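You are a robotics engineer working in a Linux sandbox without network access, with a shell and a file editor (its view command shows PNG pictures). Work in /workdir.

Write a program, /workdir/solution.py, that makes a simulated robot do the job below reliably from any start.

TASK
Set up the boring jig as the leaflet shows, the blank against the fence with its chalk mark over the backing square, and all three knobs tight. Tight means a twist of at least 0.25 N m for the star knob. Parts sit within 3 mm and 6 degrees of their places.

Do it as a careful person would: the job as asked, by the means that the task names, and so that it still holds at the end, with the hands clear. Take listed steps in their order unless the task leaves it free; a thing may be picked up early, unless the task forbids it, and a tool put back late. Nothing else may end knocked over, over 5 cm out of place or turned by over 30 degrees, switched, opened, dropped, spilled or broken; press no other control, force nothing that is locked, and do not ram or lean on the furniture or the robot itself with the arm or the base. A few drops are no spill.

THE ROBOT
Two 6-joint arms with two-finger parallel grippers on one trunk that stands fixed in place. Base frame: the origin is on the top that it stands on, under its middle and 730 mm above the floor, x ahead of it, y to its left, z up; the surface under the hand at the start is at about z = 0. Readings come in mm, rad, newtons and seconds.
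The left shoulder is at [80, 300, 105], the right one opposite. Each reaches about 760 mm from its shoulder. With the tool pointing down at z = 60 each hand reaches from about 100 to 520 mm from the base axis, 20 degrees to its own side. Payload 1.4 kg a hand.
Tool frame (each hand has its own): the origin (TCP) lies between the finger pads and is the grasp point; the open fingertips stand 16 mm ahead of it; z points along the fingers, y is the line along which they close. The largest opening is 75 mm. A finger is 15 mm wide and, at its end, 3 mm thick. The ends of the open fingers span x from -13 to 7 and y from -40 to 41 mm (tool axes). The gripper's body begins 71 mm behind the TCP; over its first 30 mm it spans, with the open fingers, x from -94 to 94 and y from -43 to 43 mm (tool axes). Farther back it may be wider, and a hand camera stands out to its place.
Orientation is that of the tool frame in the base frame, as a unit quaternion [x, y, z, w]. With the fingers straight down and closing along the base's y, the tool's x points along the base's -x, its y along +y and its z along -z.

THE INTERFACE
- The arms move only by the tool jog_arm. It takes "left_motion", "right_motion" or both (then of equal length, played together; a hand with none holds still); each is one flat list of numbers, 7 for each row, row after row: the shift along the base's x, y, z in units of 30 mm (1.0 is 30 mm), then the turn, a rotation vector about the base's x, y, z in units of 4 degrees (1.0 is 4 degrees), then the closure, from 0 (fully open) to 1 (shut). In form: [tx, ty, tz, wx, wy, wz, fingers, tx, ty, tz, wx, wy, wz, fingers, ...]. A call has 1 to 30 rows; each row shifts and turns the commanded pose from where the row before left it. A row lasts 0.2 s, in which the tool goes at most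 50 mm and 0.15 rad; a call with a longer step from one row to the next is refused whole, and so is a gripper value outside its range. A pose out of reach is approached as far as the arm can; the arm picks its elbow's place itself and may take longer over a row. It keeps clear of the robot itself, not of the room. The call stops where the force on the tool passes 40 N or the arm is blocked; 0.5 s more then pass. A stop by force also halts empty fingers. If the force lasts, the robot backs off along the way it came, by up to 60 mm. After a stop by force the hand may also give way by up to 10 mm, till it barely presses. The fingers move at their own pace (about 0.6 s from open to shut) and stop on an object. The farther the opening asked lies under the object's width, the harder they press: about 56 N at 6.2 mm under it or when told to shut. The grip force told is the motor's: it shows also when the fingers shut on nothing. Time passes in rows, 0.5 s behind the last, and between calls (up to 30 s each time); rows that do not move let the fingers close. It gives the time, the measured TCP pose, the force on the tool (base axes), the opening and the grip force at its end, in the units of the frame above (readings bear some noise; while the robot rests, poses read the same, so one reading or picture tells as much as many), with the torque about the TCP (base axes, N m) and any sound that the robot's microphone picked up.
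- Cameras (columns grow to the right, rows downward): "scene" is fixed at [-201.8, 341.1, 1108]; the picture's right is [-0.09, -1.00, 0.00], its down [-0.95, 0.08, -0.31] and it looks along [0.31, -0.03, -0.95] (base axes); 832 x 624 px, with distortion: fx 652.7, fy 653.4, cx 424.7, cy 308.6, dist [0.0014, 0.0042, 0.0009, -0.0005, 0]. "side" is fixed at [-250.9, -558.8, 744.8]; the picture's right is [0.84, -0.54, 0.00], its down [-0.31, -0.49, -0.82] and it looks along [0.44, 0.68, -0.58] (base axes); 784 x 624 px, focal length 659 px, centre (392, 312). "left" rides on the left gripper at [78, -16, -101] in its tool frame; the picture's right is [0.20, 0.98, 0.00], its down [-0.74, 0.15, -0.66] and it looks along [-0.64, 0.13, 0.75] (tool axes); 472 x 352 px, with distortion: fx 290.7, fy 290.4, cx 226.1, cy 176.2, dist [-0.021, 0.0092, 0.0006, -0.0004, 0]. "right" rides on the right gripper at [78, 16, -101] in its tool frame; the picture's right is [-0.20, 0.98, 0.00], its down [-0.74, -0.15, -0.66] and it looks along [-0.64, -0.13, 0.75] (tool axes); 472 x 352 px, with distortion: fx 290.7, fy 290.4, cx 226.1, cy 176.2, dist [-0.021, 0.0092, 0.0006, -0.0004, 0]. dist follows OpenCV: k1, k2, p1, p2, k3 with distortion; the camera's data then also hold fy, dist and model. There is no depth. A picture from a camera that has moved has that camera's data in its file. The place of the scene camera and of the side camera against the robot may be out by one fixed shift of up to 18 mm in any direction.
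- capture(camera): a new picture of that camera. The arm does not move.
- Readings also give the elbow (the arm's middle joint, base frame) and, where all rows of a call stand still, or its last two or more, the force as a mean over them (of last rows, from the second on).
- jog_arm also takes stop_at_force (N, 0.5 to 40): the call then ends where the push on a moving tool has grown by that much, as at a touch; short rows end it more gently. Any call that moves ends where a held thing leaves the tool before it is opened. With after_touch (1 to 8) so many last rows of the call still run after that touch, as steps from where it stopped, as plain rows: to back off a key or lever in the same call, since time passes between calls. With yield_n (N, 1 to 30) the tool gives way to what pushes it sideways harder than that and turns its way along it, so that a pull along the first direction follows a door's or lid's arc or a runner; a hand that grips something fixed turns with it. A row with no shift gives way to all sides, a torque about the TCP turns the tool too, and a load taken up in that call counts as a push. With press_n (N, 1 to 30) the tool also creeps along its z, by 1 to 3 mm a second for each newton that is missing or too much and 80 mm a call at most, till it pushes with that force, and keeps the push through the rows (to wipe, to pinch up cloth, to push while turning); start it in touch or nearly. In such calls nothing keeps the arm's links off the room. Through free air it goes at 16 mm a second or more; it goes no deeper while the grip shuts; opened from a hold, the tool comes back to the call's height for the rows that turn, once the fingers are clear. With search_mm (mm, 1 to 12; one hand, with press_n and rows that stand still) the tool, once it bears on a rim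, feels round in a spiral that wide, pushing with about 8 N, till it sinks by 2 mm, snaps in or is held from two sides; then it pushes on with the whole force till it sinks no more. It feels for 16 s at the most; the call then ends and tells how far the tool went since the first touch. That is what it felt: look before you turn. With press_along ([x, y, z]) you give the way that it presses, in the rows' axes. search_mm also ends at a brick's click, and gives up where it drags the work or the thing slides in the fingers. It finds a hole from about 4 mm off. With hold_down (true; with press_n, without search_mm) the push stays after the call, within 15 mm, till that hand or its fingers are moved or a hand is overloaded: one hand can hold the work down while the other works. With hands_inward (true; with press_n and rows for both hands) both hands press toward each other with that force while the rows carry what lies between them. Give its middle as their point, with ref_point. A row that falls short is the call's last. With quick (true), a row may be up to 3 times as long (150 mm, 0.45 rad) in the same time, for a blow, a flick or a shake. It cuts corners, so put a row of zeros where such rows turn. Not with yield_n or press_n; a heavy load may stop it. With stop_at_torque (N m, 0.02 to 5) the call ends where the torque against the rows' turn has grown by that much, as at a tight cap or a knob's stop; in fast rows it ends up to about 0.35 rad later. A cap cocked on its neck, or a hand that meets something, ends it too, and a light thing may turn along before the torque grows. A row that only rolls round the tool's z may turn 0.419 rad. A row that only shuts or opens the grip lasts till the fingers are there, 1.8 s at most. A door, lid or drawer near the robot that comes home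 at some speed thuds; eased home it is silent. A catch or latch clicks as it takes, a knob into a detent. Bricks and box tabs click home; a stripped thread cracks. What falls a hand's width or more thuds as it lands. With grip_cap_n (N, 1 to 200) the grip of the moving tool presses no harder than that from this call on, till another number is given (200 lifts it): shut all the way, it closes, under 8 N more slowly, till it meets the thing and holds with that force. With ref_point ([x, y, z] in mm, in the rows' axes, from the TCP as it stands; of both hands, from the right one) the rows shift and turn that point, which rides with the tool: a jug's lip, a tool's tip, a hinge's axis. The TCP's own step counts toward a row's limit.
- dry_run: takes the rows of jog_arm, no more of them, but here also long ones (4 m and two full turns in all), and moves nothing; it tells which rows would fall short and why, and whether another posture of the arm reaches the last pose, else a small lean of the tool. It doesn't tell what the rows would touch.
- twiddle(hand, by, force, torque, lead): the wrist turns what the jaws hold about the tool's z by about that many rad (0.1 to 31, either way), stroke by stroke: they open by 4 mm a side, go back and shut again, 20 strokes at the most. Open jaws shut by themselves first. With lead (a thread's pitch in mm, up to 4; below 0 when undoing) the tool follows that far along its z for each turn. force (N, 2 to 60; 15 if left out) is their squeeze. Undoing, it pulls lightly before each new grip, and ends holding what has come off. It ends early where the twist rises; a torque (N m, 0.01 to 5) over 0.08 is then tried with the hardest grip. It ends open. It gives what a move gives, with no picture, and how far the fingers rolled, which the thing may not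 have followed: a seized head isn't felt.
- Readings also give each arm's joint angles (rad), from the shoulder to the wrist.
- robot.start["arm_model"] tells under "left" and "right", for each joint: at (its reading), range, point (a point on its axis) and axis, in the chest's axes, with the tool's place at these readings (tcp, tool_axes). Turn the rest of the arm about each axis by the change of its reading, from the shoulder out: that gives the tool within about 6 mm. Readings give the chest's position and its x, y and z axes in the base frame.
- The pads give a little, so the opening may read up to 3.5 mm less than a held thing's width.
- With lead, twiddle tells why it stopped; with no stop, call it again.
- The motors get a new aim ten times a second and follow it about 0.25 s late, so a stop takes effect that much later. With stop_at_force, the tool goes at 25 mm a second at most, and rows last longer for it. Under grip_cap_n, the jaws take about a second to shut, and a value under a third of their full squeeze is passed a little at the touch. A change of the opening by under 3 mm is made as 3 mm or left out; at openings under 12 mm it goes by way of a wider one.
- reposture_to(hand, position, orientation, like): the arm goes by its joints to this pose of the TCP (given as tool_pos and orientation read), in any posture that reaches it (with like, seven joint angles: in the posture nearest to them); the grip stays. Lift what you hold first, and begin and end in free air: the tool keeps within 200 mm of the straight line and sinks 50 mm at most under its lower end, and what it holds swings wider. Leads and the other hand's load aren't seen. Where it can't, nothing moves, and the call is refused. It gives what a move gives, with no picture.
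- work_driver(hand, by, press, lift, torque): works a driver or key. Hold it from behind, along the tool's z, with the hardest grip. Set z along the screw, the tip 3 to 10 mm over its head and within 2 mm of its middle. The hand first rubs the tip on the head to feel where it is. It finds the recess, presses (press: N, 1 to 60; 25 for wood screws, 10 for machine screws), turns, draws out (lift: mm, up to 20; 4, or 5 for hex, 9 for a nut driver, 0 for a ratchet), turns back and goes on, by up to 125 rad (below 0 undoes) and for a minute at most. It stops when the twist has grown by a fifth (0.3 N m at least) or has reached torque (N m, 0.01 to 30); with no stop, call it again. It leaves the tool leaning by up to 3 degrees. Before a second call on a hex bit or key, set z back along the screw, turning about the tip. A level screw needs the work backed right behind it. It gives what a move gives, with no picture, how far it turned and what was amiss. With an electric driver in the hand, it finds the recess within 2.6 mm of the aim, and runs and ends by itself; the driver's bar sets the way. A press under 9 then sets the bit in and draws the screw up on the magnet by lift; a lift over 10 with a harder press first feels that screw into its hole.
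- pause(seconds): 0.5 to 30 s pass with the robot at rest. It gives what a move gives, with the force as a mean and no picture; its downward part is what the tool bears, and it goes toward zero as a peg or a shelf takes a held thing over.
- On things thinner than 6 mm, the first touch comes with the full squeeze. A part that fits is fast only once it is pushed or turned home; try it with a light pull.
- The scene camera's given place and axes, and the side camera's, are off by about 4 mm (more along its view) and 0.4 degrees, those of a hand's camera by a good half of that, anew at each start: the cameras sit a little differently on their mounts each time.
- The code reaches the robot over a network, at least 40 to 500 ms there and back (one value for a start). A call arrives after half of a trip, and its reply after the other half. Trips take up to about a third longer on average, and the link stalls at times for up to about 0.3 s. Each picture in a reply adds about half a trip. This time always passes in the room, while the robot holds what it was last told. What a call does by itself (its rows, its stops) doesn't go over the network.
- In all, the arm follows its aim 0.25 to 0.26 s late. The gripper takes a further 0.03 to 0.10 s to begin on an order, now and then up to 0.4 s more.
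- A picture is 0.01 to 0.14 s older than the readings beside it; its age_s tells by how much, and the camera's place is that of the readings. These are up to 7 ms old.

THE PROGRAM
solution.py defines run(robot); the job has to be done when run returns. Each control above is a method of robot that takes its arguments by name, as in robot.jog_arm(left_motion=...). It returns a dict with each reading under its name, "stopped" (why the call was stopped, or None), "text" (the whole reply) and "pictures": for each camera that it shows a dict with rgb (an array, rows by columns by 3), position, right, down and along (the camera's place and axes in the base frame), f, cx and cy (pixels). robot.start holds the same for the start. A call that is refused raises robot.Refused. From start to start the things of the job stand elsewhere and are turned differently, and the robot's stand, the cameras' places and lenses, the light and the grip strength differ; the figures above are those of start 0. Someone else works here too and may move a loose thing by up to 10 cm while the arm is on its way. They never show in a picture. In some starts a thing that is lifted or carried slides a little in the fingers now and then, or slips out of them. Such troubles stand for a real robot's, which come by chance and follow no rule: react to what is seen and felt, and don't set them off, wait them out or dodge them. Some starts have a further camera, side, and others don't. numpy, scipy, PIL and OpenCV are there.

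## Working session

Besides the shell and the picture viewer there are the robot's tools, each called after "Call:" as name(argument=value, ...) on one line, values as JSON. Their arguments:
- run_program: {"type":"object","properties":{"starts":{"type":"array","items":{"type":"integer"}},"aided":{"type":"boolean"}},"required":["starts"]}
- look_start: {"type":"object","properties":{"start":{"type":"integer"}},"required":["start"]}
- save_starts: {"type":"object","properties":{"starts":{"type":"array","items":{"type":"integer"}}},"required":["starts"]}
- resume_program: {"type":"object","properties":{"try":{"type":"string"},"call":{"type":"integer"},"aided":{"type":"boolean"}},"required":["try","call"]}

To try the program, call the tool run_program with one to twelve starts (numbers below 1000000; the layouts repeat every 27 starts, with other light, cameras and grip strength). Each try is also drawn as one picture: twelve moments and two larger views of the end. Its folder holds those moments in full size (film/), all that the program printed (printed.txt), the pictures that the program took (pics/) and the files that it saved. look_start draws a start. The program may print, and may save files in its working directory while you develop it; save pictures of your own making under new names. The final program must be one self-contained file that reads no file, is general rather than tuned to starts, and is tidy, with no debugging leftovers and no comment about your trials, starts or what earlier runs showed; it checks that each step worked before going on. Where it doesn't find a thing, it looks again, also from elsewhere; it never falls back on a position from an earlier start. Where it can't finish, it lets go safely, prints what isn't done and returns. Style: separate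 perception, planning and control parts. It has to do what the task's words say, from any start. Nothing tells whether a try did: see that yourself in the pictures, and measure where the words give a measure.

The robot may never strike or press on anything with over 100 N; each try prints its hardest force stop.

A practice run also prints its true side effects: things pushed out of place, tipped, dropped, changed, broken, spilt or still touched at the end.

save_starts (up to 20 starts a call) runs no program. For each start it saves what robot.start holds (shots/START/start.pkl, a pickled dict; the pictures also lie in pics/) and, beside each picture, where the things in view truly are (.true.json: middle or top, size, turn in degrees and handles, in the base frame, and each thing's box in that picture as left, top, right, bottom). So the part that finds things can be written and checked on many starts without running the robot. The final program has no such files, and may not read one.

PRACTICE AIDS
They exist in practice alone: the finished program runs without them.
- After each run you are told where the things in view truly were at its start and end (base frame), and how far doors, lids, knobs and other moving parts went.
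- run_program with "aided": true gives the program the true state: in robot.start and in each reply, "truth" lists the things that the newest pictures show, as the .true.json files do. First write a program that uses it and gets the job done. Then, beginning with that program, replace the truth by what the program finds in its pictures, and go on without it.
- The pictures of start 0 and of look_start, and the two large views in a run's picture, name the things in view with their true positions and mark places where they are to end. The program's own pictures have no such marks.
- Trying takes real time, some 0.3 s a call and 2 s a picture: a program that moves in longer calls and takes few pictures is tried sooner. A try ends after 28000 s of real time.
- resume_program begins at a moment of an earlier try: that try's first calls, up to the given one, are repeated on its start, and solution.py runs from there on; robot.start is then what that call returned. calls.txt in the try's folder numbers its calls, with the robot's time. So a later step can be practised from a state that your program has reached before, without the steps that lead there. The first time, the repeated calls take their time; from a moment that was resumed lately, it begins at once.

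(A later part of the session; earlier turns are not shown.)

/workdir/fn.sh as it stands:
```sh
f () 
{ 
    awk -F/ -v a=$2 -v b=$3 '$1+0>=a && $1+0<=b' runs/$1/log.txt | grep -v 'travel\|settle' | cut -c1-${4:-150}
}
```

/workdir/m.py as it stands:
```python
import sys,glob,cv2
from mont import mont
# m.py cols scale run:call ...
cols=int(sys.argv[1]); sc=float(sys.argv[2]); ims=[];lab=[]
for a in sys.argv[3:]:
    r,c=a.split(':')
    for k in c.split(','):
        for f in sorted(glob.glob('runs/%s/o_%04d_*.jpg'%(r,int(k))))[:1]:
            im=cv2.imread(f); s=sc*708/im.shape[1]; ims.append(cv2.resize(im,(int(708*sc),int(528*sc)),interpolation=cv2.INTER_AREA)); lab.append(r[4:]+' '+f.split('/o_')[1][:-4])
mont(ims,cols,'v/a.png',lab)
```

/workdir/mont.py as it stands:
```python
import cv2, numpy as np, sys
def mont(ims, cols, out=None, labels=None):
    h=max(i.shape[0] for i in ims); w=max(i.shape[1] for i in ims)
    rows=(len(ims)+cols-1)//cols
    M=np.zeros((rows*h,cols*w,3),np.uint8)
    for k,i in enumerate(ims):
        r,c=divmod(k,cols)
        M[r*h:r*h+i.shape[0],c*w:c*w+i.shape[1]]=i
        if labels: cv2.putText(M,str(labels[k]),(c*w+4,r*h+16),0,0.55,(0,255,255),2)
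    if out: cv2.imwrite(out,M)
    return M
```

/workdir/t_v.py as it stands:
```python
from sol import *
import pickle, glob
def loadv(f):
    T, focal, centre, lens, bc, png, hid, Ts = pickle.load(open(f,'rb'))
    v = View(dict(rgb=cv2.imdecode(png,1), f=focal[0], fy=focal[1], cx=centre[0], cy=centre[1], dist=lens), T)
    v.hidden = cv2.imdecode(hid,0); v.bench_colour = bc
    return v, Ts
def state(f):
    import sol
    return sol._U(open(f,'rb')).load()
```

Call:
run_program(starts=[166,167,170,171,177,178,179,181,183,184,187,188])

```text
start 166: the program ran to its end; ended at 1395 s after 573 calls; force stops 0; side effects: none; picture: runs/025_start166/film.png
truly, at the start (base frame, mm): backing square middle [145.0, -103.0, 6.0], turned -134.0 degrees; beech fence middle [408.0, 181.0, 15.0], turned -90.0 degrees; washer middle [333.0, 441.0, 25.0], turned -85.0 degrees; stop pin middle [104.0, 117.0, 18.0], turned 71.0 degrees; washer middle [284.0, 436.0, 25.0], turned -85.0 degrees; stop pin middle [129.0, 461.0, 18.0], turned 135.0 degrees; opener blank middle [274.0, -133.0, 11.0], turned -33.0 degrees; heel block middle [352.0, -225.0, 13.0], turned -9.0 degrees; clamp bar middle [415.0, -38.0, 7.0], turned 7.0 degrees; star knob middle [470.0, 449.0, 12.0], turned 177.0 degrees; star knob middle [391.0, 421.0, 27.0], turned 52.0 degrees; star knob middle [305.0, 353.0, 27.0], turned -73.0 degrees; cross screwdriver middle [338.0, -325.0, 15.0], turned 0.0 degrees; knob board middle [344.0, 410.0, 14.0], turned -85.0 degrees; jig base middle [278.0, 150.0, 41.0], turned -90.0 degrees; cast opener middle [258.0, -415.0, 17.0], turned 0.0 degrees
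truly, at the end (base frame, mm): backing square middle [289.0, 181.0, 32.0], turned -90.0 degrees; beech fence middle [332.0, 150.0, 53.0], turned -90.0 degrees; washer middle [333.0, 265.0, 69.0], turned -114.0 degrees; stop pin middle [288.0, 70.0, 40.0], turned 116.0 degrees; washer middle [331.0, 36.0, 69.0], turned -157.0 degrees; stop pin middle [290.0, 222.0, 40.0], turned 57.0 degrees; opener blank middle [289.0, 146.0, 49.0], turned -90.0 degrees; heel block middle [210.0, 116.0, 47.0], turned 90.0 degrees; clamp bar middle [244.0, 116.0, 67.0], turned 90.0 degrees; star knob middle [333.0, 266.0, 83.0], turned -18.0 degrees; star knob middle [244.0, 116.0, 86.0], turned 145.0 degrees; star knob middle [332.0, 36.0, 83.0], turned 109.0 degrees; stop holder middle [208.0, 385.0, 10.0], turned -90.0 degrees; cast opener middle [258.0, -415.0, 17.0], turned 0.0 degrees; knob board middle [344.0, 410.0, 14.0], turned -85.0 degrees; cross screwdriver middle [338.0, -325.0, 15.0], turned 0.0 degrees
The jig is set up.

start 167: the program ran to its end; ended at 1459 s after 730 calls; force stops 0; side effects: none; picture: runs/025_start167/film.png
truly, at the start (base frame, mm): backing square middle [29.0, -155.0, 6.0], turned 169.0 degrees; beech fence middle [369.0, -21.0, 15.0], turned -87.0 degrees; washer middle [267.0, 298.0, 25.0], turned -91.0 degrees; stop pin middle [387.0, 168.0, 18.0], turned -171.0 degrees; washer middle [217.0, 299.0, 25.0], turned -91.0 degrees; stop pin middle [101.0, -6.0, 18.0], turned -149.0 degrees; opener blank middle [224.0, -303.0, 11.0], turned -145.0 degrees; heel block middle [435.0, -237.0, 13.0], turned 25.0 degrees; clamp bar middle [364.0, -322.0, 7.0], turned -77.0 degrees; star knob middle [408.0,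 286.0, 12.0], turned 141.0 degrees; star knob middle [326.0, 233.0, 27.0], turned -91.0 degrees; star knob middle [266.0, 234.0, 27.0], turned -91.0 degrees; knob board middle [275.0, 266.0, 14.0], turned -91.0 degrees; cross screwdriver middle [288.0, -475.0, 15.0], turned 0.0 degrees; stop holder middle [158.0, 235.0, 10.0], turned -90.0 degrees; jig leaflet middle [561.0, 26.0, 133.0], turned -89.0 degrees
truly, at the end (base frame, mm): backing square middle [239.0, 30.0, 32.0], turned 179.0 degrees; beech fence middle [282.0, 0.0, 53.0], turned -91.0 degrees; washer middle [281.0, -115.0, 69.0], turned -149.0 degrees; stop pin middle [240.0, 71.0, 40.0], turned 129.0 degrees; washer middle [284.0, 114.0, 69.0], turned -122.0 degrees; stop pin middle [238.0, -81.0, 40.0], turned 28.0 degrees; opener blank middle [239.0, -6.0, 49.0], turned -91.0 degrees; heel block middle [159.0, -34.0, 47.0], turned 89.0 degrees; clamp bar middle [193.0, -34.0, 67.0], turned -91.0 degrees; star knob middle [284.0, 114.0, 83.0], turned -135.0 degrees; star knob middle [281.0, -116.0, 83.0], turned 43.0 degrees; star knob middle [194.0, -34.0, 86.0], turned 29.0 degrees; cross screwdriver middle [288.0, -475.0, 15.0], turned 0.0 degrees; cast opener middle [208.0, -565.0, 17.0], turned 0.0 degrees; knob board middle [275.0, 266.0, 14.0], turned -91.0 degrees; stop holder middle [158.0, 235.0, 10.0], turned -90.0 degrees
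The jig is set up.

start 170: the program ran to its end; ended at 1388 s after 575 calls; force stops 0; side effects: none; picture: runs/025_start170/film.png
truly, at the start (base frame, mm): backing square middle [210.0, -255.0, 6.0], turned -68.0 degrees; beech fence middle [457.0, -110.0, 15.0], turned -92.0 degrees; washer middle [319.0, 227.0, 25.0], turned -82.0 degrees; stop pin middle [141.0, 56.0, 18.0], turned -75.0 degrees; washer middle [269.0, 220.0, 25.0], turned -82.0 degrees; stop pin middle [140.0, -3.0, 18.0], turned -118.0 degrees; opener blank middle [215.0, -388.0, 11.0], turned 124.0 degrees; heel block middle [371.0, -330.0, 13.0], turned -137.0 degrees; clamp bar middle [85.0, -84.0, 7.0], turned 140.0 degrees; star knob middle [466.0, 238.0, 12.0], turned -60.0 degrees; star knob middle [467.0, 159.0, 12.0], turned -47.0 degrees; star knob middle [328.0, 163.0, 27.0], turned -82.0 degrees; knob board middle [331.0, 196.0, 14.0], turned -82.0 degrees; stop holder middle [208.0, 185.0, 10.0], turned -90.0 degrees; jig leaflet middle [602.0, -151.0, 133.0], turned -91.0 degrees; cross screwdriver middle [338.0, -525.0, 15.0], turned 0.0 degrees
truly, at the end (base frame, mm): backing square middle [290.0, -19.0, 32.0], turned -90.0 degrees; beech fence middle [333.0, -51.0, 53.0], turned -90.0 degrees; washer middle [332.0, -164.0, 69.0], turned -174.0 degrees; stop pin middle [289.0, -130.0, 40.0], turned -61.0 degrees; washer middle [334.0, 65.0, 69.0], turned -98.0 degrees; stop pin middle [290.0, 21.0, 40.0], turned -88.0 degrees; opener blank middle [290.0, -55.0, 49.0], turned -90.0 degrees; heel block middle [210.0, -83.0, 47.0], turned -91.0 degrees; clamp bar middle [243.0, -85.0, 67.0], turned 89.0 degrees; star knob middle [332.0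, -165.0, 83.0], turned 45.0 degrees; star knob middle [334.0, 65.0, 83.0], turned 166.0 degrees; star knob middle [244.0, -84.0, 86.0], turned 82.0 degrees; cross screwdriver middle [338.0, -525.0, 15.0], turned 0.0 degrees; knob board middle [331.0, 196.0, 14.0], turned -82.0 degrees; cast opener middle [258.0, -615.0, 17.0], turned 0.0 degrees; stop holder middle [208.0, 185.0, 10.0], turned -90.0 degrees
The jig is set up.

start 171: the program ran to its end; ended at 1432 s after 646 calls; force stops 0; side effects: none; picture: runs/025_start171/film.png
truly, at the start (base frame, mm): backing square middle [7.0, -146.0, 6.0], turned -93.0 degrees; beech fence middle [430.0, -70.0, 15.0], turned -98.0 degrees; washer middle [348.0, 235.0, 25.0], turned -94.0 degrees; stop pin middle [517.0, 251.0, 18.0], turned -57.0 degrees; washer middle [298.0, 239.0, 25.0], turned -94.0 degrees; stop pin middle [358.0, 341.0, 18.0], turned -14.0 degrees; opener blank middle [309.0, -308.0, 11.0], turned 16.0 degrees; heel block middle [81.0, -56.0, 13.0], turned 171.0 degrees; clamp bar middle [260.0, -425.0, 7.0], turned 47.0 degrees; star knob middle [422.0, 230.0, 27.0], turned 101.0 degrees; star knob middle [444.0, 158.0, 14.0], turned 66.0 degrees; star knob middle [302.0, 165.0, 27.0], turned 22.0 degrees; knob board middle [354.0, 203.0, 14.0], turned -94.0 degrees; stop holder middle [208.0, 185.0, 10.0], turned -90.0 degrees; cross screwdriver middle [338.0, -525.0, 15.0], turned 0.0 degrees; jig base middle [278.0, -50.0, 41.0], turned -90.0 degrees
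truly, at the end (base frame, mm): backing square middle [289.0, -20.0, 32.0], turned 180.0 degrees; beech fence middle [333.0, -50.0, 53.0], turned -90.0 degrees; washer middle [332.0, -165.0, 69.0], turned -143.0 degrees; stop pin middle [289.0, 22.0, 40.0], turned -103.0 degrees; washer middle [333.0, 66.0, 69.0], turned -124.0 degrees; stop pin middle [289.0, -130.0, 40.0], turned -89.0 degrees; opener blank middle [289.0, -55.0, 49.0], turned -90.0 degrees; heel block middle [210.0, -84.0, 47.0], turned -90.0 degrees; clamp bar middle [244.0, -84.0, 67.0], turned 90.0 degrees; star knob middle [332.0, -165.0, 83.0], turned -135.0 degrees; star knob middle [244.0, -84.0, 86.0], turned -98.0 degrees; star knob middle [333.0, 65.0, 83.0], turned -129.0 degrees; cross screwdriver middle [338.0, -525.0, 15.0], turned 0.0 degrees; cast opener middle [258.0, -615.0, 17.0], turned 0.0 degrees; knob board middle [354.0, 203.0, 14.0], turned -94.0 degrees; stop holder middle [208.0, 185.0, 10.0], turned -90.0 degrees
Trying again: the fence has slipped.
Trying again: the clamp bar has moved.
The jig is set up.

start 177: the program ran to its end; ended at 1363 s after 596 calls; force stops 0; side effects: none; picture: runs/025_start177/film.png
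truly, at the start (base frame, mm): backing square middle [145.0, -77.0, 6.0], turned 12.0 degrees; beech fence middle [451.0, 219.0, 15.0], turned -85.0 degrees; washer middle [350.0, 487.0, 25.0], turned -85.0 degrees; stop pin middle [26.0, 479.0, 18.0], turned -97.0 degrees; washer middle [300.0, 483.0, 25.0], turned -85.0 degrees; stop pin middle [493.0, 440.0, 18.0], turned -2.0 degrees; opener blank middle [209.0, -180.0, 11.0], turned -17.0 degrees; heel block middle [126.0, 123.0, 13.0], turned -117.0 degrees; clamp bar middle [432.0, 13.0, 7.0], turned -145.0 degrees; star knob middle [396.0, 534.0, 14.0], turned 177.0 degrees; star knob middle [439.0, 458.0, 27.0], turned -172.0 degrees; star knob middle [355.0, 424.0, 27.0], turned -85.0 degrees; cross screwdriver middle [338.0, -275.0, 15.0], turned 0.0 degrees; cast opener middle [258.0, -365.0, 17.0], turned 0.0 degrees; cross screw middle [463.0, -448.0, 24.0], turned -90.0 degrees; screw block middle [463.0, -470.0, 11.0], turned -90.0 degrees
truly, at the end (base frame, mm): backing square middle [288.0, 230.0, 32.0], turned 90.0 degrees; beech fence middle [332.0, 201.0, 53.0], turned -90.0 degrees; washer middle [332.0, 316.0, 69.0], turned -112.0 degrees; stop pin middle [289.0, 119.0, 40.0], turned 131.0 degrees; washer middle [332.0, 86.0, 69.0], turned -160.0 degrees; stop pin middle [289.0, 271.0, 40.0], turned -31.0 degrees; opener blank middle [289.0, 196.0, 49.0], turned -90.0 degrees; heel block middle [210.0, 165.0, 47.0], turned -90.0 degrees; clamp bar middle [243.0, 165.0, 67.0], turned 90.0 degrees; star knob middle [244.0, 165.0, 86.0], turned -37.0 degrees; star knob middle [332.0, 315.0, 83.0], turned 43.0 degrees; star knob middle [332.0, 85.0, 83.0], turned 51.0 degrees; stop holder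 middle [208.0, 435.0, 10.0], turned -90.0 degrees; cast opener middle [258.0, -365.0, 17.0], turned 0.0 degrees; knob board middle [360.0, 456.0, 14.0], turned -85.0 degrees; oak backboard middle [318.0, -600.0, 41.0], turned -90.0 degrees
Trying again: the heel block has moved.
The jig is set up.

start 178: the program ran to its end; ended at 914 s after 395 calls; force stops 0; side effects: none; picture: runs/025_start178/film.png
truly, at the start (base frame, mm): backing square middle [210.0, -154.0, 6.0], turned -71.0 degrees; beech fence middle [428.0, 21.0, 15.0], turned -87.0 degrees; washer middle [319.0, 319.0, 25.0], turned -88.0 degrees; stop pin middle [443.0, 434.0, 18.0], turned 106.0 degrees; washer middle [269.0, 317.0, 25.0], turned -88.0 degrees; stop pin middle [99.0, -6.0, 18.0], turned -86.0 degrees; opener blank middle [258.0, -310.0, 11.0], turned 89.0 degrees; heel block middle [133.0, -189.0, 13.0], turned -141.0 degrees; clamp bar middle [431.0, -192.0, 7.0], turned -145.0 degrees; star knob middle [412.0, 362.0, 14.0], turned 112.0 degrees; star knob middle [492.0, 307.0, 12.0], turned 124.0 degrees; star knob middle [365.0, 236.0, 27.0], turned -180.0 degrees; knob board middle [328.0, 287.0, 14.0], turned -88.0 degrees; cross screwdriver middle [338.0, -425.0, 15.0], turned 0.0 degrees; stop holder middle [208.0, 285.0, 10.0], turned -90.0 degrees; cast opener middle [258.0, -515.0, 17.0], turned 0.0 degrees
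truly, at the end (base frame, mm): backing square middle [288.0, 80.0, 32.0], turned 0.0 degrees; beech fence middle [332.0, 51.0, 53.0], turned -90.0 degrees; washer middle [330.0, -59.0, 77.0], turned -157.0 degrees; stop pin middle [443.0, 434.0, 18.0], turned 106.0 degrees; washer middle [331.0, 165.0, 70.0], turned -116.0 degrees; stop pin middle [99.0, -6.0, 18.0], turned -86.0 degrees; opener blank middle [258.0, -310.0, 11.0], turned 89.0 degrees; heel block middle [133.0, -189.0, 13.0], turned -141.0 degrees; clamp bar middle [431.0, -192.0, 7.0], turned -145.0 degrees; star knob middle [412.0, 362.0, 14.0], turned 112.0 degrees; star knob middle [492.0, 307.0, 12.0], turned 124.0 degrees; star knob middle [365.0, 237.0, 27.0], turned -180.0 degrees; cast opener middle [258.0, -515.0, 17.0], turned 0.0 degrees; cross screwdriver middle [338.0, -425.0, 15.0], turned 0.0 degrees; stop holder middle [208.0, 285.0, 10.0], turned -90.0 degrees; knob board middle [328.0, 287.0, 14.0], turned -88.0 degrees
Trying again: a pose is out of reach.
Trying again: the washer is not under the hand.
Trying again: the washer is not where it was.
Trying again: no washer is to be seen.
Trying again: no washer is to be seen.
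Trying again: no washer is to be seen.
Stopped: no washer is to be seen. Not done: right washer, left star knob, right star knob, left stop pin, right stop pin, heel block, blank, clamp bar, clamp star knob.

start 179: the program ran to its end; ended at 1393 s after 598 calls; force stops 0; side effects: none; picture: runs/025_start179/film.png
truly, at the start (base frame, mm): backing square middle [20.0, -163.0, 6.0], turned -171.0 degrees; beech fence middle [424.0, 7.0, 15.0], turned -96.0 degrees; washer middle [335.0, 327.0, 25.0], turned -90.0 degrees; stop pin middle [151.0, 156.0, 18.0], turned -16.0 degrees; washer middle [285.0, 327.0, 25.0], turned -90.0 degrees; stop pin middle [275.0, 402.0, 18.0], turned -107.0 degrees; opener blank middle [293.0, -245.0, 11.0], turned -108.0 degrees; heel block middle [102.0, -115.0, 13.0], turned -101.0 degrees; clamp bar middle [404.0, -247.0, 7.0], turned -74.0 degrees; star knob middle [460.0, 301.0, 12.0], turned -107.0 degrees; star knob middle [436.0, 228.0, 13.0], turned 91.0 degrees; star knob middle [335.0, 263.0, 27.0], turned -90.0 degrees; knob board middle [343.0, 295.0, 14.0], turned -90.0 degrees; cross screwdriver middle [338.0, -425.0, 15.0], turned 0.0 degrees; stop holder middle [208.0, 285.0, 10.0], turned -90.0 degrees; cast opener middle [258.0, -515.0, 17.0], turned 0.0 degrees
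truly, at the end (base frame, mm): backing square middle [288.0, 80.0, 32.0], turned 90.0 degrees; beech fence middle [331.0, 49.0, 53.0], turned -90.0 degrees; washer middle [331.0, -65.0, 69.0], turned -151.0 degrees; stop pin middle [289.0, 121.0, 40.0], turned 13.0 degrees; washer middle [332.0, 165.0, 69.0], turned -123.0 degrees; stop pin middle [288.0, -31.0, 40.0], turned -179.0 degrees; opener blank middle [288.0, 45.0, 49.0], turned -90.0 degrees; heel block middle [209.0, 16.0, 47.0], turned -90.0 degrees; clamp bar middle [243.0, 15.0, 67.0], turned -90.0 degrees; star knob middle [333.0, 165.0, 83.0], turned -14.0 degrees; star knob middle [243.0, 15.0, 86.0], turned -149.0 degrees; star knob middle [331.0, -65.0, 83.0], turned 47.0 degrees; cast opener middle [258.0, -515.0, 17.0], turned 0.0 degrees; cross screwdriver middle [338.0, -425.0, 15.0], turned 0.0 degrees; stop holder middle [208.0, 285.0, 10.0], turned -90.0 degrees; knob board middle [343.0, 295.0, 14.0], turned -90.0 degrees
The jig is set up.

start 181: the program ran to its end; ended at 1017 s after 944 calls; force stops 0; side effects: none; picture: runs/025_start181/film.png
truly, at the start (base frame, mm): backing square middle [171.0, -148.0, 6.0], turned -161.0 degrees; beech fence middle [467.0, 161.0, 15.0], turned 102.0 degrees; washer middle [333.0, 494.0, 25.0], turned -95.0 degrees; stop pin middle [474.0, 535.0, 18.0], turned -42.0 degrees; washer middle [283.0, 498.0, 25.0], turned -95.0 degrees; stop pin middle [129.0, 368.0, 18.0], turned -112.0 degrees; opener blank middle [342.0, -150.0, 11.0], turned -83.0 degrees; heel block middle [291.0, -12.0, 13.0], turned -98.0 degrees; clamp bar middle [461.0, -62.0, 7.0], turned 63.0 degrees; star knob middle [470.0, 446.0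, 12.0], turned 7.0 degrees; star knob middle [391.0, 407.0, 27.0], turned 19.0 degrees; star knob middle [328.0, 430.0, 27.0], turned -95.0 degrees; cross screwdriver middle [338.0, -275.0, 15.0], turned 0.0 degrees; cast opener middle [258.0, -365.0, 17.0], turned 0.0 degrees; cross screw middle [463.0, -448.0, 24.0], turned -90.0 degrees; stop holder middle [208.0, 435.0, 10.0], turned -90.0 degrees
truly, at the end (base frame, mm): backing square middle [290.0, 230.0, 32.0], turned -91.0 degrees; beech fence middle [334.0, 200.0, 53.0], turned 90.0 degrees; washer middle [335.0, 315.0, 69.0], turned -126.0 degrees; stop pin middle [291.0, 272.0, 40.0], turned -88.0 degrees; washer middle [332.0, 86.0, 69.0], turned -171.0 degrees; stop pin middle [129.0, 368.0, 18.0], turned -112.0 degrees; opener blank middle [342.0, -150.0, 11.0], turned -83.0 degrees; heel block middle [291.0, -12.0, 13.0], turned -98.0 degrees; clamp bar middle [461.0, -62.0, 7.0], turned 63.0 degrees; star knob middle [332.0, 85.0, 83.0], turned 163.0 degrees; star knob middle [334.0, 315.0, 83.0], turned -139.0 degrees; star knob middle [328.0, 430.0, 27.0], turned -95.0 degrees; stop holder middle [208.0, 435.0, 10.0], turned -90.0 degrees; cast opener middle [258.0, -365.0, 17.0], turned 0.0 degrees; knob board middle [338.0, 462.0, 14.0], turned -95.0 degrees; oak backboard middle [318.0, -600.0, 41.0], turned -90.0 degrees
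Trying again: no grasp reaches the stop pin.
Trying again: no grasp reaches the stop pin.
Trying again: no grasp reaches the stop pin.
Trying again: no grasp reaches the stop pin.
Trying again: no grasp reaches the stop pin.
Trying again: no grasp reaches the stop pin.
Stopped: no grasp reaches the stop pin. Not done: right stop pin, heel block, blank, clamp bar, clamp star knob.

start 183: the program ran to its end; ended at 1698 s after 524 calls; force stops 0; side effects: none; picture: runs/025_start183/film.png
truly, at the start (base frame, mm): backing square middle [207.0, -113.0, 6.0], turned 24.0 degrees; beech fence middle [409.0, 154.0, 15.0], turned -92.0 degrees; washer middle [335.0, 427.0, 25.0], turned -90.0 degrees; stop pin middle [134.0, 182.0, 18.0], turned -90.0 degrees; washer middle [285.0, 427.0, 25.0], turned -90.0 degrees; stop pin middle [120.0, 412.0, 18.0], turned 22.0 degrees; opener blank middle [297.0, -212.0, 11.0], turned 155.0 degrees; heel block middle [408.0, -151.0, 13.0], turned 17.0 degrees; clamp bar middle [367.0, -54.0, 7.0], turned 57.0 degrees; star knob middle [460.0, 415.0, 12.0], turned 180.0 degrees; star knob middle [438.0, 361.0, 15.0], turned 130.0 degrees; star knob middle [295.0, 356.0, 27.0], turned 166.0 degrees; cross screwdriver middle [338.0, -325.0, 15.0], turned 0.0 degrees; cast opener middle [258.0, -415.0, 17.0], turned 0.0 degrees; cross screw middle [463.0, -498.0, 24.0], turned -90.0 degrees; stop holder middle [208.0, 385.0, 10.0], turned -90.0 degrees
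truly, at the end (base frame, mm): backing square middle [289.0, 181.0, 32.0], turned 90.0 degrees; beech fence middle [332.0, 151.0, 53.0], turned -90.0 degrees; washer middle [331.0, 36.0, 69.0], turned -158.0 degrees; stop pin middle [289.0, 221.0, 40.0], turned 119.0 degrees; washer middle [332.0, 265.0, 69.0], turned -120.0 degrees; stop pin middle [120.0, 412.0, 18.0], turned 22.0 degrees; opener blank middle [297.0, -212.0, 11.0], turned 155.0 degrees; heel block middle [408.0, -151.0, 13.0], turned 17.0 degrees; clamp bar middle [367.0, -54.0, 7.0], turned 57.0 degrees; star knob middle [332.0, 36.0, 83.0], turned -76.0 degrees; star knob middle [438.0, 361.0, 15.0], turned 130.0 degrees; star knob middle [332.0, 266.0, 83.0], turned -15.0 degrees; cast opener middle [258.0, -415.0, 17.0], turned 0.0 degrees; stop holder middle [208.0, 385.0, 10.0], turned -90.0 degrees; knob board middle [343.0, 395.0, 14.0], turned -90.0 degrees; cross screwdriver middle [338.0, -325.0, 15.0], turned 0.0 degrees
Trying again: the stop pin is not where it was.
Trying again: no stop pin is to be seen.
Trying again: no stop pin is to be seen.
Trying again: no stop pin is to be seen.
Trying again: no stop pin is to be seen.
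Trying again: no stop pin is to be seen.
Stopped: no stop pin is to be seen. Not done: right stop pin, heel block, blank, clamp bar, clamp star knob.

start 184: the program ran to its end; ended at 1723 s after 649 calls; force stops 0; side effects: none; picture: runs/025_start184/film.png
truly, at the start (base frame, mm): backing square middle [73.0, 77.0, 6.0], turned -107.0 degrees; beech fence middle [423.0, 150.0, 15.0], turned -90.0 degrees; washer middle [326.0, 459.0, 25.0], turned -84.0 degrees; stop pin middle [149.0, 241.0, 18.0], turned 167.0 degrees; washer middle [276.0, 454.0, 25.0], turned -84.0 degrees; stop pin middle [149.0, 104.0, 18.0], turned -170.0 degrees; opener blank middle [304.0, -139.0, 11.0], turned 138.0 degrees; heel block middle [111.0, -125.0, 13.0], turned 10.0 degrees; clamp bar middle [403.0, -104.0, 7.0], turned 3.0 degrees; star knob middle [470.0, 475.0, 12.0], turned 68.0 degrees; star knob middle [450.0, 401.0, 12.0], turned 52.0 degrees; star knob middle [333.0, 396.0, 27.0], turned -84.0 degrees; cross screwdriver middle [338.0, -325.0, 15.0], turned 0.0 degrees; knob board middle [337.0, 428.0, 14.0], turned -84.0 degrees; jig base middle [278.0, 150.0, 41.0], turned -90.0 degrees; cast opener middle [258.0, -415.0, 17.0], turned 0.0 degrees
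truly, at the end (base frame, mm): backing square middle [290.0, 180.0, 32.0], turned -1.0 degrees; beech fence middle [333.0, 149.0, 53.0], turned -91.0 degrees; washer middle [332.0, 36.0, 69.0], turned -158.0 degrees; stop pin middle [290.0, 222.0, 40.0], turned 57.0 degrees; washer middle [334.0, 265.0, 69.0], turned -130.0 degrees; stop pin middle [288.0, 70.0, 40.0], turned -139.0 degrees; opener blank middle [290.0, 146.0, 49.0], turned -91.0 degrees; heel block middle [211.0, 116.0, 47.0], turned 89.0 degrees; clamp bar middle [245.0, 115.0, 67.0], turned 90.0 degrees; star knob middle [334.0, 265.0, 83.0], turned -136.0 degrees; star knob middle [332.0, 35.0, 83.0], turned -76.0 degrees; star knob middle [244.0, 116.0, 86.0], turned 25.0 degrees; stop holder middle [208.0, 385.0, 10.0], turned -90.0 degrees; cast opener middle [258.0, -415.0, 17.0], turned 0.0 degrees; knob board middle [337.0, 428.0, 14.0], turned -84.0 degrees; cross screwdriver middle [338.0, -325.0, 15.0], turned 0.0 degrees
Trying again: the backing square does not go into its place.
The jig is set up.

start 187: the program ran to its end; ended at 1262 s after 944 calls; force stops 0; side effects: none; picture: runs/025_start187/film.png
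truly, at the start (base frame, mm): backing square middle [97.0, 35.0, 6.0], turned 11.0 degrees; beech fence middle [447.0, 199.0, 15.0], turned 97.0 degrees; washer middle [350.0, 488.0, 25.0], turned -88.0 degrees; stop pin middle [128.0, 196.0, 18.0], turned 179.0 degrees; washer middle [300.0, 487.0, 25.0], turned -88.0 degrees; stop pin middle [133.0, 367.0, 18.0], turned 75.0 degrees; opener blank middle [196.0, -97.0, 11.0], turned 14.0 degrees; heel block middle [464.0, 5.0, 13.0], turned 158.0 degrees; clamp bar middle [389.0, -18.0, 7.0], turned -167.0 degrees; star knob middle [369.0, 549.0, 12.0], turned -139.0 degrees; star knob middle [494.0, 448.0, 12.0], turned -162.0 degrees; star knob middle [352.0, 424.0, 27.0], turned -88.0 degrees; cross screwdriver middle [338.0, -275.0, 15.0], turned 0.0 degrees; cast opener middle [258.0, -365.0, 17.0], turned 0.0 degrees; cross screw middle [463.0, -448.0, 24.0], turned -90.0 degrees; screw block middle [463.0, -470.0, 11.0], turned -90.0 degrees
truly, at the end (base frame, mm): backing square middle [288.0, 230.0, 32.0], turned 90.0 degrees; beech fence middle [331.0, 200.0, 53.0], turned 90.0 degrees; washer middle [331.0, 314.0, 69.0], turned -117.0 degrees; stop pin middle [288.0, 271.0, 40.0], turned -167.0 degrees; washer middle [331.0, 85.0, 69.0], turned -163.0 degrees; stop pin middle [133.0, 367.0, 18.0], turned 75.0 degrees; opener blank middle [196.0, -97.0, 11.0], turned 14.0 degrees; heel block middle [464.0, 5.0, 13.0], turned 158.0 degrees; clamp bar middle [389.0, -18.0, 7.0], turned -167.0 degrees; star knob middle [331.0, 85.0, 83.0], turned 44.0 degrees; star knob middle [332.0, 315.0, 83.0], turned -14.0 degrees; star knob middle [352.0, 424.0, 27.0], turned -88.0 degrees; stop holder middle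 [208.0, 435.0, 10.0], turned -90.0 degrees; cast opener middle [258.0, -365.0, 17.0], turned 0.0 degrees; knob board middle [359.0, 457.0, 14.0], turned -88.0 degrees; oak backboard middle [318.0, -600.0, 41.0], turned -90.0 degrees
Trying again: the stop pin is not where it was.
Trying again: no grasp reaches the stop pin.
Trying again: no grasp reaches the stop pin.
Trying again: no grasp reaches the stop pin.
Trying again: no grasp reaches the stop pin.
Trying again: no grasp reaches the stop pin.
Stopped: no grasp reaches the stop pin. Not done: right stop pin, heel block, blank, clamp bar, clamp star knob.

start 188: the program ran to its end; ended at 1372 s after 628 calls; force stops 0; side effects: none; picture: runs/025_start188/film.png
truly, at the start (base frame, mm): backing square middle [22.0, 128.0, 6.0], turned -154.0 degrees; beech fence middle [376.0, 224.0, 15.0], turned -97.0 degrees; washer middle [298.0, 570.0, 25.0], turned -91.0 degrees; stop pin middle [481.0, 493.0, 18.0], turned 55.0 degrees; washer middle [248.0, 571.0, 25.0], turned -91.0 degrees; stop pin middle [80.0, 611.0, 10.0], turned -9.0 degrees; opener blank middle [289.0, -39.0, 11.0], turned -63.0 degrees; heel block middle [122.0, 79.0, 13.0], turned 77.0 degrees; clamp bar middle [120.0, -22.0, 7.0], turned 157.0 degrees; star knob middle [358.0, 569.0, 27.0], turned -91.0 degrees; star knob middle [407.0, 487.0, 12.0], turned -45.0 degrees; star knob middle [297.0, 506.0, 27.0], turned -91.0 degrees; cross screw middle [413.0, -348.0, 24.0], turned -90.0 degrees; screw block middle [413.0, -370.0, 11.0], turned -90.0 degrees; cross screw middle [413.0, -392.0, 24.0], turned -90.0 degrees; knob board middle [306.0, 538.0, 14.0], turned -91.0 degrees
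truly, at the end (base frame, mm): backing square middle [239.0, 330.0, 32.0], turned 0.0 degrees; beech fence middle [281.0, 301.0, 53.0], turned -90.0 degrees; washer middle [282.0, 184.0, 69.0], turned -167.0 degrees; stop pin middle [238.0, 371.0, 40.0], turned 81.0 degrees; washer middle [281.0, 415.0, 69.0], turned -122.0 degrees; stop pin middle [238.0, 219.0, 40.0], turned -58.0 degrees; opener blank middle [238.0, 294.0, 49.0], turned -90.0 degrees; heel block middle [160.0, 265.0, 47.0], turned 90.0 degrees; clamp bar middle [193.0, 265.0, 67.0], turned -90.0 degrees; star knob middle [193.0, 265.0, 86.0], turned 33.0 degrees; star knob middle [282.0, 415.0, 83.0], turned 167.0 degrees; star knob middle [282.0, 185.0, 83.0], turned 44.0 degrees; cross screw middle [413.0, -348.0, 24.0], turned -90.0 degrees; screw block middle [413.0, -370.0, 11.0], turned -90.0 degrees; cross screw middle [413.0, -392.0, 24.0], turned -90.0 degrees; cross screwdriver middle [288.0, -175.0, 15.0], turned 0.0 degrees
Trying again: the fingers met something on their way down.
The jig is set up.
```

```bash
cd /workdir; . fn.sh; for r in 181 183 187; do echo == $r; grep -n 'STEP right stop' runs/025_start$r/log.txt; awk '/STEP right stop/{p=1} p' runs/025_start$r/log.txt | grep -v 'travel\|settle' | uniq -f1 -c | cut -c1-170 | head -24; done
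```

```text
== 181
277:346/816 STEP right stop pin
      1 346/816 STEP right stop pin
      1 348/824   examine stop pin [0.97 0.56 0.83 0.96 0.56 0.83] [-1.49 -1.84 -0.02 -0.02 -0.04 -0.  ]
     26 349/824     dry run left hand would fall short: row 7, 8, 9 (row 7: the arm would meet the robot's body; short
      2 375/824     dry run every row is in reach
      2 377/824     dry run left hand would fall short: row 7, 8, 9 (row 7: the arm would meet the robot's body; short
      2 379/824     dry run every row is in reach
      1 381/824     dry run left hand would fall short: row 7, 8, 9 (row 7: the arm would meet the robot's body; short
      3 382/824     dry run every row is in reach
      6 385/824     dry run left hand would fall short: row 7, 8, 9 (row 7: the arm would meet the robot's body; short
      2 391/824     dry run every row is in reach
      7 393/824     dry run left hand would fall short: row 7, 8, 9 (row 7: the arm would meet the robot's body; short
      5 400/824     dry run every row is in reach
      4 405/824     dry run left hand would fall short: row 7, 8, 9 (row 7: the arm would meet the robot's body; short
      1 409/824     dry run every row is in reach
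      1 410/824     dry run left hand would fall short: row 7, 8, 9 (row 7: the arm would meet the robot's body; short
      5 411/824     dry run every row is in reach
      1 416/824     dry run left hand would fall short: row 7, 8, 9 (row 7: the arm would meet the robot's body; short
      1 417/824     dry run every row is in reach
      2 418/824     dry run left hand would fall short: row 7, 8, 9 (row 7: the arm would meet the robot's body; short
      2 420/824     dry run every row is in reach
      1 422/824     dry run left hand would fall short: row 7, 8, 9 (row 7: the arm would meet the robot's body; short
      2 423/824     dry run every row is in reach
      1 425/824     dry run left hand would fall short: row 7, 8, 9 (row 7: the arm would meet the robot's body; short
      2 426/824     dry run every row is in reach
== 183
282:335/846 STEP right stop pin
      1 335/846 STEP right stop pin
      1 337/851   examine stop pin [0.   0.06 0.  ] [ 0.78 -0.92  0.01  0.   -0.    1.24]
      1 337/851   examine stop pin [0.   0.19 0.   0.   0.06 0.  ] [ 37.58 -62.57   0.07   0.03  -0.01 147.83]
      2 339/857   examine stop pin [0.   0.06 0.  ] [ 0.12  0.36 -0.03  0.   -0.   -1.15]
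      1 339/857 TROUBLE the stop pin is not where it was
     11 342/867   search ['stop pin']
      1 381/1018 mount 0.86 [ 3.21  1.36 -5.22  0.17  0.03 -0.04]
      1 381/1018   calibration view 0 0.72 274 [260.37 152.97  33.25  -3.96   3.61 -89.25]
      1 381/1018 calibrate 1 [0.5] [ 0.1  0.  -0.   0.4  0.4  0.8] [ 0.03 -1.25] [ 0.1 -1.3 -0.4]
      1 381/1018   calibration view 1 0.7 319 [259.81 164.85  30.51   0.63   7.51 -90.05]
      1 381/1018 calibrate 2 [2.4 3.6] [ 0.3  0.6  0.7 -0.8  0.5  0.9] [-0.06 -1.39] [ 0.7 -2.   0.4]
      1 381/1018   calibration view 2 0.68 307 [260.85 151.13  31.28  -2.84   4.   -90.13]
      1 381/1018 calibrate 3 [3.1 3.  1.1] [ 0.4  0.7  0.7 -0.7  0.9  1. ] [-0.02 -1.55] [ 0.5 -2.   1.1]
      1 381/1018   calibration view 3 0.16 281 [283.85 169.34  38.14  -5.49  -1.34 -94.67]
      1 381/1018   calibration view 4 0.24 354 [270.26 172.57  35.2   -1.62  -0.18 -84.54]
      1 381/1018   calibration view 5 0.78 361 [276.02 147.51  37.67   0.97  -0.07 -90.43]
      1 381/1018 calibrate 4 [4.2 2.  1.8 1.1] [ 0.5  1.1  0.6 -0.5  0.8  1.1] [-0.04 -1.55] [ 0.6 -1.9  1.8]
      1 381/1018   calibration view 6 0.35 321 [274.57 147.85  38.32   2.18  -1.8  -91.94]
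      1 381/1018   calibration view 7 0.73 323 [276.53 148.67  37.34   0.06  -0.12 -90.08]
      1 381/1018 calibrate 5 [4.5 1.8 2.4 0.9 1.2] [ 0.5  1.1  0.6 -0.5  0.8  1.1] [-0.07 -1.52] [ 0.8 -2.1  2. ]
      1 381/1018   calibration view 8 0.19 366 [298.03 150.9   35.58  -0.82   2.19 -92.88]
      1 381/1018   calibration view 3 0.24 274 [284.37 180.48  33.63  -3.15  -3.19 -94.74]
      1 381/1018   calibration view 4 0.24 353 [271.35 173.76  35.1   -1.94   0.1  -84.22]
      1 381/1018   calibration view 6 0.34 322 [274.66 147.89  38.89   2.33  -1.95 -92.07]
== 187
306:371/872 STEP right stop pin
      1 371/872 STEP right stop pin
      2 373/878   examine stop pin [0.   0.08 0.  ] [-0.58 -0.25  0.03 -0.    0.   -0.17]
      1 375/886   examine stop pin [0.   0.11 0.  ] [-0.33  0.18 -0.05  0.   -0.    4.03]
      1 375/886   examine stop pin [0.   0.21 0.   0.   0.21 0.  ] [ 42.49 -80.84   0.1    0.01   0.01 146.18]
      1 375/886 TROUBLE the stop pin is not where it was
      6 377/896   search ['stop pin']
      1 387/956   search []
      1 389/963   examine stop pin [1.09 0.64 0.81 1.09 0.64 0.81] [-1.29  0.39 -0.14  0.06  0.07 -0.  ]
     25 390/963     dry run left hand would fall short: row 7, 8, 9 (row 7: the arm would meet the robot's body; short
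      1 415/963     dry run left hand would fall short: row 8, 9 (row 8: the arm would meet the robot's body; short by
      1 416/963     dry run left hand would fall short: row 7, 8, 9 (row 7: the arm would meet the robot's body; short
      4 417/963     dry run every row is in reach
      1 421/963     dry run left hand would fall short: row 7, 8, 9 (row 7: the arm would meet the robot's body; short
      1 422/963     dry run every row is in reach
      1 423/963     dry run left hand would fall short: row 7, 8, 9 (row 7: the arm would meet the robot's body; short
      1 424/963     dry run every row is in reach
      1 425/963     dry run left hand would fall short: row 7, 8, 9 (row 7: the arm would meet the robot's body; short
      5 426/963     dry run every row is in reach
      4 431/963     dry run left hand would fall short: row 7, 8, 9 (row 7: the arm would meet the robot's body; short
      1 435/963     dry run every row is in reach
      2 436/963     dry run left hand would fall short: row 7, 8, 9 (row 7: the arm would meet the robot's body; short
      4 438/963     dry run every row is in reach
      8 442/963     dry run left hand would fall short: row 7, 8, 9 (row 7: the arm would meet the robot's body; short
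      1 450/963     dry run every row is in reach
```

```bash
cd /workdir && awk '/STEP left washer/{p=1} p' runs/025_start178/log.txt | grep -v 'travel\|settle\|search' | cut -c1-170 | head -120; python3 t_plan.py 19 21 25 | cut -c1-330
```

```text
90/222 STEP left washer
92/229   examine washer [1.   0.67 0.58 1.   0.67 0.57] [ 0.4   2.28  0.02  0.01 -0.02 -0.  ]
92/229   examine pin holder [0.55 0.83 0.61 0.2  0.31 0.5 ] [ 0.21  1.28  0.   -0.    0.    0.22]
92/229   examine knob board [0.75 0.53 0.54 0.74 0.53 0.54] [ 1.4   0.06 -1.03  0.02 -0.1   0.2 ]
92/229   examine washer [0.78 0.65 0.46 0.52 0.44 0.46] [ 0.57  2.47  0.   -0.   -0.01 -0.  ]
92/229  plan left 0 1.89 39 True 7.0 [-115.    53.4   34.5]
94/234   examine washer [0.94 0.68 0.53 0.94 0.68 0.53] [ 0.05 -0.2   0.06 -0.03 -0.02 -0.  ]
94/234   examine pin holder [0.45 0.54 0.33 0.21 0.23 0.34] [ 0.15  0.97 -0.64  0.06  0.   -0.3 ]
94/234   examine knob board [0.6  0.48 0.48 0.26 0.21 0.48] [ 1.2  -0.62 -0.8   0.03 -0.01 -0.11]
94/234   examine washer [0.84 0.7  0.46 0.84 0.7  0.46] [-0.05 -0.44  0.04 -0.02 -0.05 -0.  ]
97/240     creep [-0.94 -0.52 -0.65] [0.9 0.3 0.4]
98/241     gripped 22.3 24 56.9
101/246   base 0.62 0.64 321 [ 0.53  0.79 -0.25  0.   -0.14  0.  ]
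101/246   in hand 0.6 50 [-0.07  0.22 -0.13] [-0.04 -0.08 -0.  ]
103/251     gauge [-0.31 -0.58 -0.3 ] [-1.9  0.6  2.3]
106/254   base 0.64 0.68 301 [-0.05 -0.16  0.09 -0.02 -0.24 -0.03]
109/262     peck (0, 0, 0) [-0.42  0.37 -7.15] [-0.5  0.5 -0.8]
114/266   base 0.57 0.56 254 [ 0.03 -0.02 -0.31  0.13 -0.03 -0.03]
114/266   seen washer 0.48 72 [-0.26  0.3  -0.12] free 0.45 [-0.93  1.26  1.6 ] [ 1.77 -0.14  0.  ]
114/266 STEP right washer
116/271   examine washer [1.02 0.69 0.57 1.02 0.69 0.57] [-0.26 -0.32  0.01  0.01 -0.02  0.  ]
116/271   examine knob board [0.66 0.51 0.5  0.25 0.19 0.5 ] [ 1.09 -0.59 -1.37  0.01 -0.01 -0.19]
116/271  plan left 0 2.56 39 True 7.0 [115.   53.4  34.5]
118/278   examine washer [0.71 0.66 0.42 0.71 0.66 0.41] [ 0.96  0.82 -0.01 -0.04  0.09 -0.  ]
118/278   examine knob board [0.51 0.51 0.38 0.27 0.28 0.37] [ 0.76 -0.59 -0.07  0.01  0.    0.06]
122/286     creep [-0.84  0.15  0.36] [ 1.5 -0.2  0.3]
123/287     gripped 22.8 24 56.5
126/294   base 0.57 0.59 458 [-0.31 -0.05 -0.03  0.07  0.06 -0.  ]
126/294   in hand 0.43 51 [-0.36  0.12 -0.15] [-0.09  0.07  0.01]
126/294   or slid 0.47 51 [-0.72  0.3   0.31] [-0.09 -0.21  0.02]
128/300     gauge [-1.6   1.3   0.02] [ 4.9 -7.5  4.3]
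132/304   base 0.6 0.64 439 [ 0.12  0.25 -0.27  0.04 -0.01 -0.  ]
135/312     peck (0, 0, 0) [-0.66  1.87 -0.64] [-1.2 -0.5  3.9]
139/319     peck (0, 0, 0) [ 0.21  2.76 -0.32] [-0.6  1.2  2.1]
143/326     peck (0.9, 0, 0) [-0.67  2.02 -0.38] [-1.7  3.4  0.8]
147/334     peck (-0.9, 0, 0) [-0.22  1.79 -0.51] [0.  0.1 4.1]
151/339   base 0.59 0.63 461 [-0.28 -0.41  0.25  0.07  0.05 -0.08]
151/339   in hand 0.53 53 [-0.14  0.3   0.03] [0.02 0.21 0.  ]
151/339   or slid 0.53 52 [-1.15  0.44  1.46] [ 0.01 -1.2   0.01]
153/344     gauge [-0.75  1.33 -0.55] [-0.2 -1.8  3.9]
157/349   base 0.58 0.61 453 [-0.46 -0.61 -0.18  0.03  0.   -0.21]
160/357     peck (0, 0, 0) [-0.52  3.65 -0.43] [ 0.4 -0.2  4.6]
164/364     peck (0, 0.9, 0) [-1.23  2.92 -0.24] [0.9 0.4 2.6]
168/371     peck (0, -0.9, 0) [-1.08  2.4  -0.45] [-1.1  2.5  2.5]
172/378     peck (0, 0, 1) [-2.23  3.64 -0.32] [ 0.  -0.6  5.2]
176/386     peck (0, 0, -1) [-1.    3.52 -0.36] [-1.6  2.   3.9]
180/393     peck (1.7, 0, 0) [-0.36  3.71 -0.37] [ 0.8 -0.2  5.4]
184/400     peck (-1.7, 0, 0) [-1.36  3.2  -0.33] [-1.2  0.8  3.9]
188/405   base 0.59 0.64 453 [ 0.28  0.57  0.16  0.04  0.05 -0.16]
188/405   in hand 0.54 53 [-0.14  0.06  0.09] [0.01 0.23 0.  ]
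188/405   or slid 0.55 53 [-1.06  0.25  1.32] [ 0.07 -0.26 -0.  ]
190/411     gauge [-1.8   1.15 -0.52] [ 0.8 -2.4  5.3]
194/416   base 0.59 0.64 447 [ 0.02 -0.05 -0.34  0.    0.02 -0.05]
197/423     peck (0, 0, 0) [-1.98  3.54 -0.11] [-0.8  1.6  2.3]
201/430     peck (1, 1, 0) [-1.75  4.95  0.17] [ 3.7 -5.4  6.2]
205/438     peck (-1, -1, 0) [-2.54  3.36  0.01] [0.7 0.4 4.7]
209/445     peck (1, -1, 0) [-1.48  4.72  0.02] [ 0.5 -1.6  4.7]
213/452     peck (-1, 1, 0) [-2.14  5.36 -0.32] [-3.2  4.1  3.2]
217/458   base 0.6 0.66 450 [ 0.29 -0.12  0.24  0.02 -0.01 -0.1 ]
217/458   in hand 0.53 51 [-0.03  0.03  0.08] [ 0.    0.13 -0.  ]
217/458   or slid 0.54 53 [-0.62  0.17  0.57] [ 0.06  1.64 -0.02]
219/463     gauge [-1.48  1.46 -0.48] [ 0.  -0.4  4.7]
223/468   base 0.6 0.64 451 [-0.09 -0.02 -0.21 -0.08  0.05 -0.15]
226/476     peck (0, 0, 0) [-2.11  4.47 -0.35] [-2.   3.3  2.8]
230/483     peck (2.6, 0, 0) [-0.53  4.83 -0.47] [-1.8  3.4  4.6]
234/490     peck (-2.6, 0, 0) [-4.01  3.79 -0.13] [ 1.  -2.6  5.8]
238/498     peck (0, 1.7, 0) [-1.82  4.88 -0.06] [ 0.7 -0.9  5.6]
242/505     peck (0, -1.7, 0) [-0.58  2.16 -0.2 ] [0.2 0.  5.1]
246/513     peck (0, 0, 1.8) [-1.1   4.   -0.22] [-1.5  0.1  4.6]
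250/520     peck (0, 0, -1.8) [-1.64  3.83 -0.2 ] [-0.8  2.3  4.5]
251/521 FREE HAND 22.8 OutOfReach('a pose is out of reach')
251/521     pull [0. 0. 0.] [ 2.  -5.3  4. ] 0.01 22.8
252/522    stopped: stopped in row 2 (left hand): the force on the tool changed by as much as was asked; the commanded pose now lies on the row's line, as far along as th
255/526 TROUBLE a pose is out of reach
257/529   examine washer [0.43 0.43 0.38 0.   0.14 0.  ] [ -0.3   -1.9  -14.32   0.42   0.74  -0.  ]
257/529  plan left -12 4.79 33 True 7.0 [115.   53.4  34.5]
260/540   examine washer [0.09 0.2  0.17 0.   0.26 0.  ] [ 0.07  8.38  0.01  0.01 -0.01 -0.  ]
260/540   examine washer [0.09 0.2  0.17 0.1  0.17 0.24] [ 0.07  8.38  0.01  0.01 -0.01 -0.  ]
260/540 TROUBLE the washer is not under the hand
262/544   examine washer [0.24 0.22 0.43 0.   0.14 0.  ] [ 2.48  2.07 -0.    0.01 -0.   -0.  ]
262/544   examine washer [0.24 0.22 0.43 0.   0.14 0.  ] [ 2.48  2.07 -0.    0.01 -0.   -0.  ]
264/548   examine washer [0.32 0.31 0.39 0.   0.11 0.  ] [ 2.67  1.21  0.    0.   -0.01  0.  ]
264/548   examine washer [0.32 0.31 0.39 0.   0.11 0.  ] [ 2.67  1.21  0.    0.   -0.01  0.  ]
264/548 TROUBLE the washer is not where it was
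299/640 mount 0.89 [-0.5   0.86  2.92  0.08  0.12 -0.13]
299/640   calibration view 0 0.73 246 [290.61  51.9   29.08   3.42  -3.24 -87.16]
299/640 calibrate 1 [0.1] [ 0.1  0.6  0.   0.2 -0.2  2.9] [-0.02 -0.81] [-0.4  0.1  0.1]
299/640   calibration view 1 0.66 597 [277.13  47.61  38.71   0.18  -0.13 -90.44]
299/640 calibrate 2 [0.7 0.6] [ 0.1  0.7  0.   0.3 -0.5  2.8] [-0.05 -1.04] [-0.5  0.3  0.7]
299/640   calibration view 2 0.69 471 [276.38  49.74  36.82  -0.11   0.15 -90.08]
299/640 calibrate 3 [0.8 1.  0.5] [ 0.1  0.7 -0.2  0.2 -0.3  2.9] [-0.08 -0.87] [-0.4 -0.4  0.4]
299/640   calibration view 3 0.25 369 [289.12  42.12  46.9    0.6   -3.69 -96.09]
299/640   calibration view 4 0.5 483 [278.25  48.05  37.93   0.35   0.43 -89.95]
299/640 calibrate 4 [2.  1.3 0.9 2.2] [-0.1  1.  -0.2 -0.  -0.5  2.8] [-0.21 -1.02] [-0.8 -0.5  1.5]
299/640   calibration view 5 0.63 219 [276.66  48.97  40.59   0.47   1.15 -90.17]
299/640 calibrate 5 [2.4 1.1 1.2 1.9 2.8] [-0.   1.2 -0.1 -0.2 -0.4  2.8] [-0.24 -1.03] [-0.9 -0.3  1.6]
299/640   calibration view 6 0.72 395 [276.01  50.47  38.2   -0.5    0.19 -90.1 ]
299/640 calibrate 6 [1.7 1.7 1.3 2.5 3.4 2.5] [-0.2  1.1 -0.2  0.1 -0.5  2.7] [-0.2  -1.13] [-1.2 -0.6  1.6]
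299/640   calibration view 7 0.21 475 [278.08  44.42  51.61  12.57   2.49 -91.52]
299/640   calibration view 8 0.43 367 [275.56  57.45  33.82  -0.63   1.36 -90.45]
299/640   calibration view 3 0.09 455 [292.32  61.56  51.63  -0.96  -7.4  -84.78]
299/640   calibration view 7 0.21 475 [278.08  44.42  51.61  12.57   2.49 -91.52]
299/640   calibration view 8 0.43 367 [275.56  57.45  33.82  -0.63   1.36 -90.45]
305/658 TROUBLE no washer is to be seen
322/711    adrift [-4.2  -2.21 -5.82] [ 0.4 -0.4  0. ]
323/712    rested [ 0.09  0.05 -0.08]
334/737 TROUBLE no washer is to be seen
362/815 TROUBLE no washer is to be seen
393/905 TROUBLE no washer is to be seen
19 [278 200] squ:l+0/1|fen:l+16/0|was:l+0/2|was:l+0/2|kno:l+0/1 Tl+0:240|kno:l+0/0 Tl+0:240|pin:l-12/1|pin:l-24/2|blo:l+0/0|bla:l+24/3 push l|bar:l+24/2|kno:l+0/0 Tl+0:240 6
21 [278 150] squ:l+0/1|fen:l+16/1|was:l+0/2|was:l+0/2|kno:l+0/1 Tl+0:240|kno:l+12/1 Tl+0:230|pin:l+0/1|pin:l+0/0|blo:r+0/4|bla:r+24/3 push l|bar:l+12/1|kno:l+45/6 l+0/0 Tl+0:230 7
25 [278 200] squ:l+24/3|fen:l+16/0|was:l+0/2|was:l+0/2|kno:l+0/1 Tl+0:240|kno:l+0/0 Tl+0:240|pin:l+0/1|pin:l-12/1|blo:l+12/1|bla:l+0/3 push l|bar:l+0/2|kno:l+0/0 Tl+0:240 6
```

```bash
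cd /workdir && sed -n '345,352p' runs/025_start181/calls.txt | cut -c1-400; ls runs/025_start181/state* | tail -2; python3 m.py 3 0.66 025_start181:348 025_start183:337,339,342 025_start187:373,375,387,389 025_start178:217; cat t_g.py
```

```text
345 816.1 s jog_arm
346 816.3 s capture
347 823.6 s jog_arm
348 823.7 s capture
349 825.5 s dry_run
350 825.8 s dry_run
351 825.9 s dry_run
352 826.2 s dry_run
runs/025_start181/state_0329.pkl
runs/025_start181/state_0346.pkl
from t_v import *
import sys
for f in sys.argv[1:]:
    d=state(f); h=d['hands']; plan=d.get('plan'); 
    if plan is None: continue
    arm=plan.arm; fr=arm.model.frames(arm.joints); sp=arm_balls(fr,arm.sign); up=len(LINK_BALLS[arm.sign][1])
    hand=np.c_[apply(fr[6],finger_points(arm.opening)),np.zeros(len(finger_points(1)))]
    cam=sp[-len(LINK_BALLS[arm.sign][6]):]
    print(f[5:],plan.step.kind.name[:6],arm.side[0],'q',arm.joints,'trim',np.degrees(arm.trim).round(1),'aim-read',(arm.aim-arm.read_pose)[:3,3].round(1),'gap %.0f'%ball_gap(cam,sp[:up]),'guard %.0f'%h.planner.clearance(arm,arm.joints,arm.opening,GUARDED+MAST,floor=-100,other_arm=False))
```

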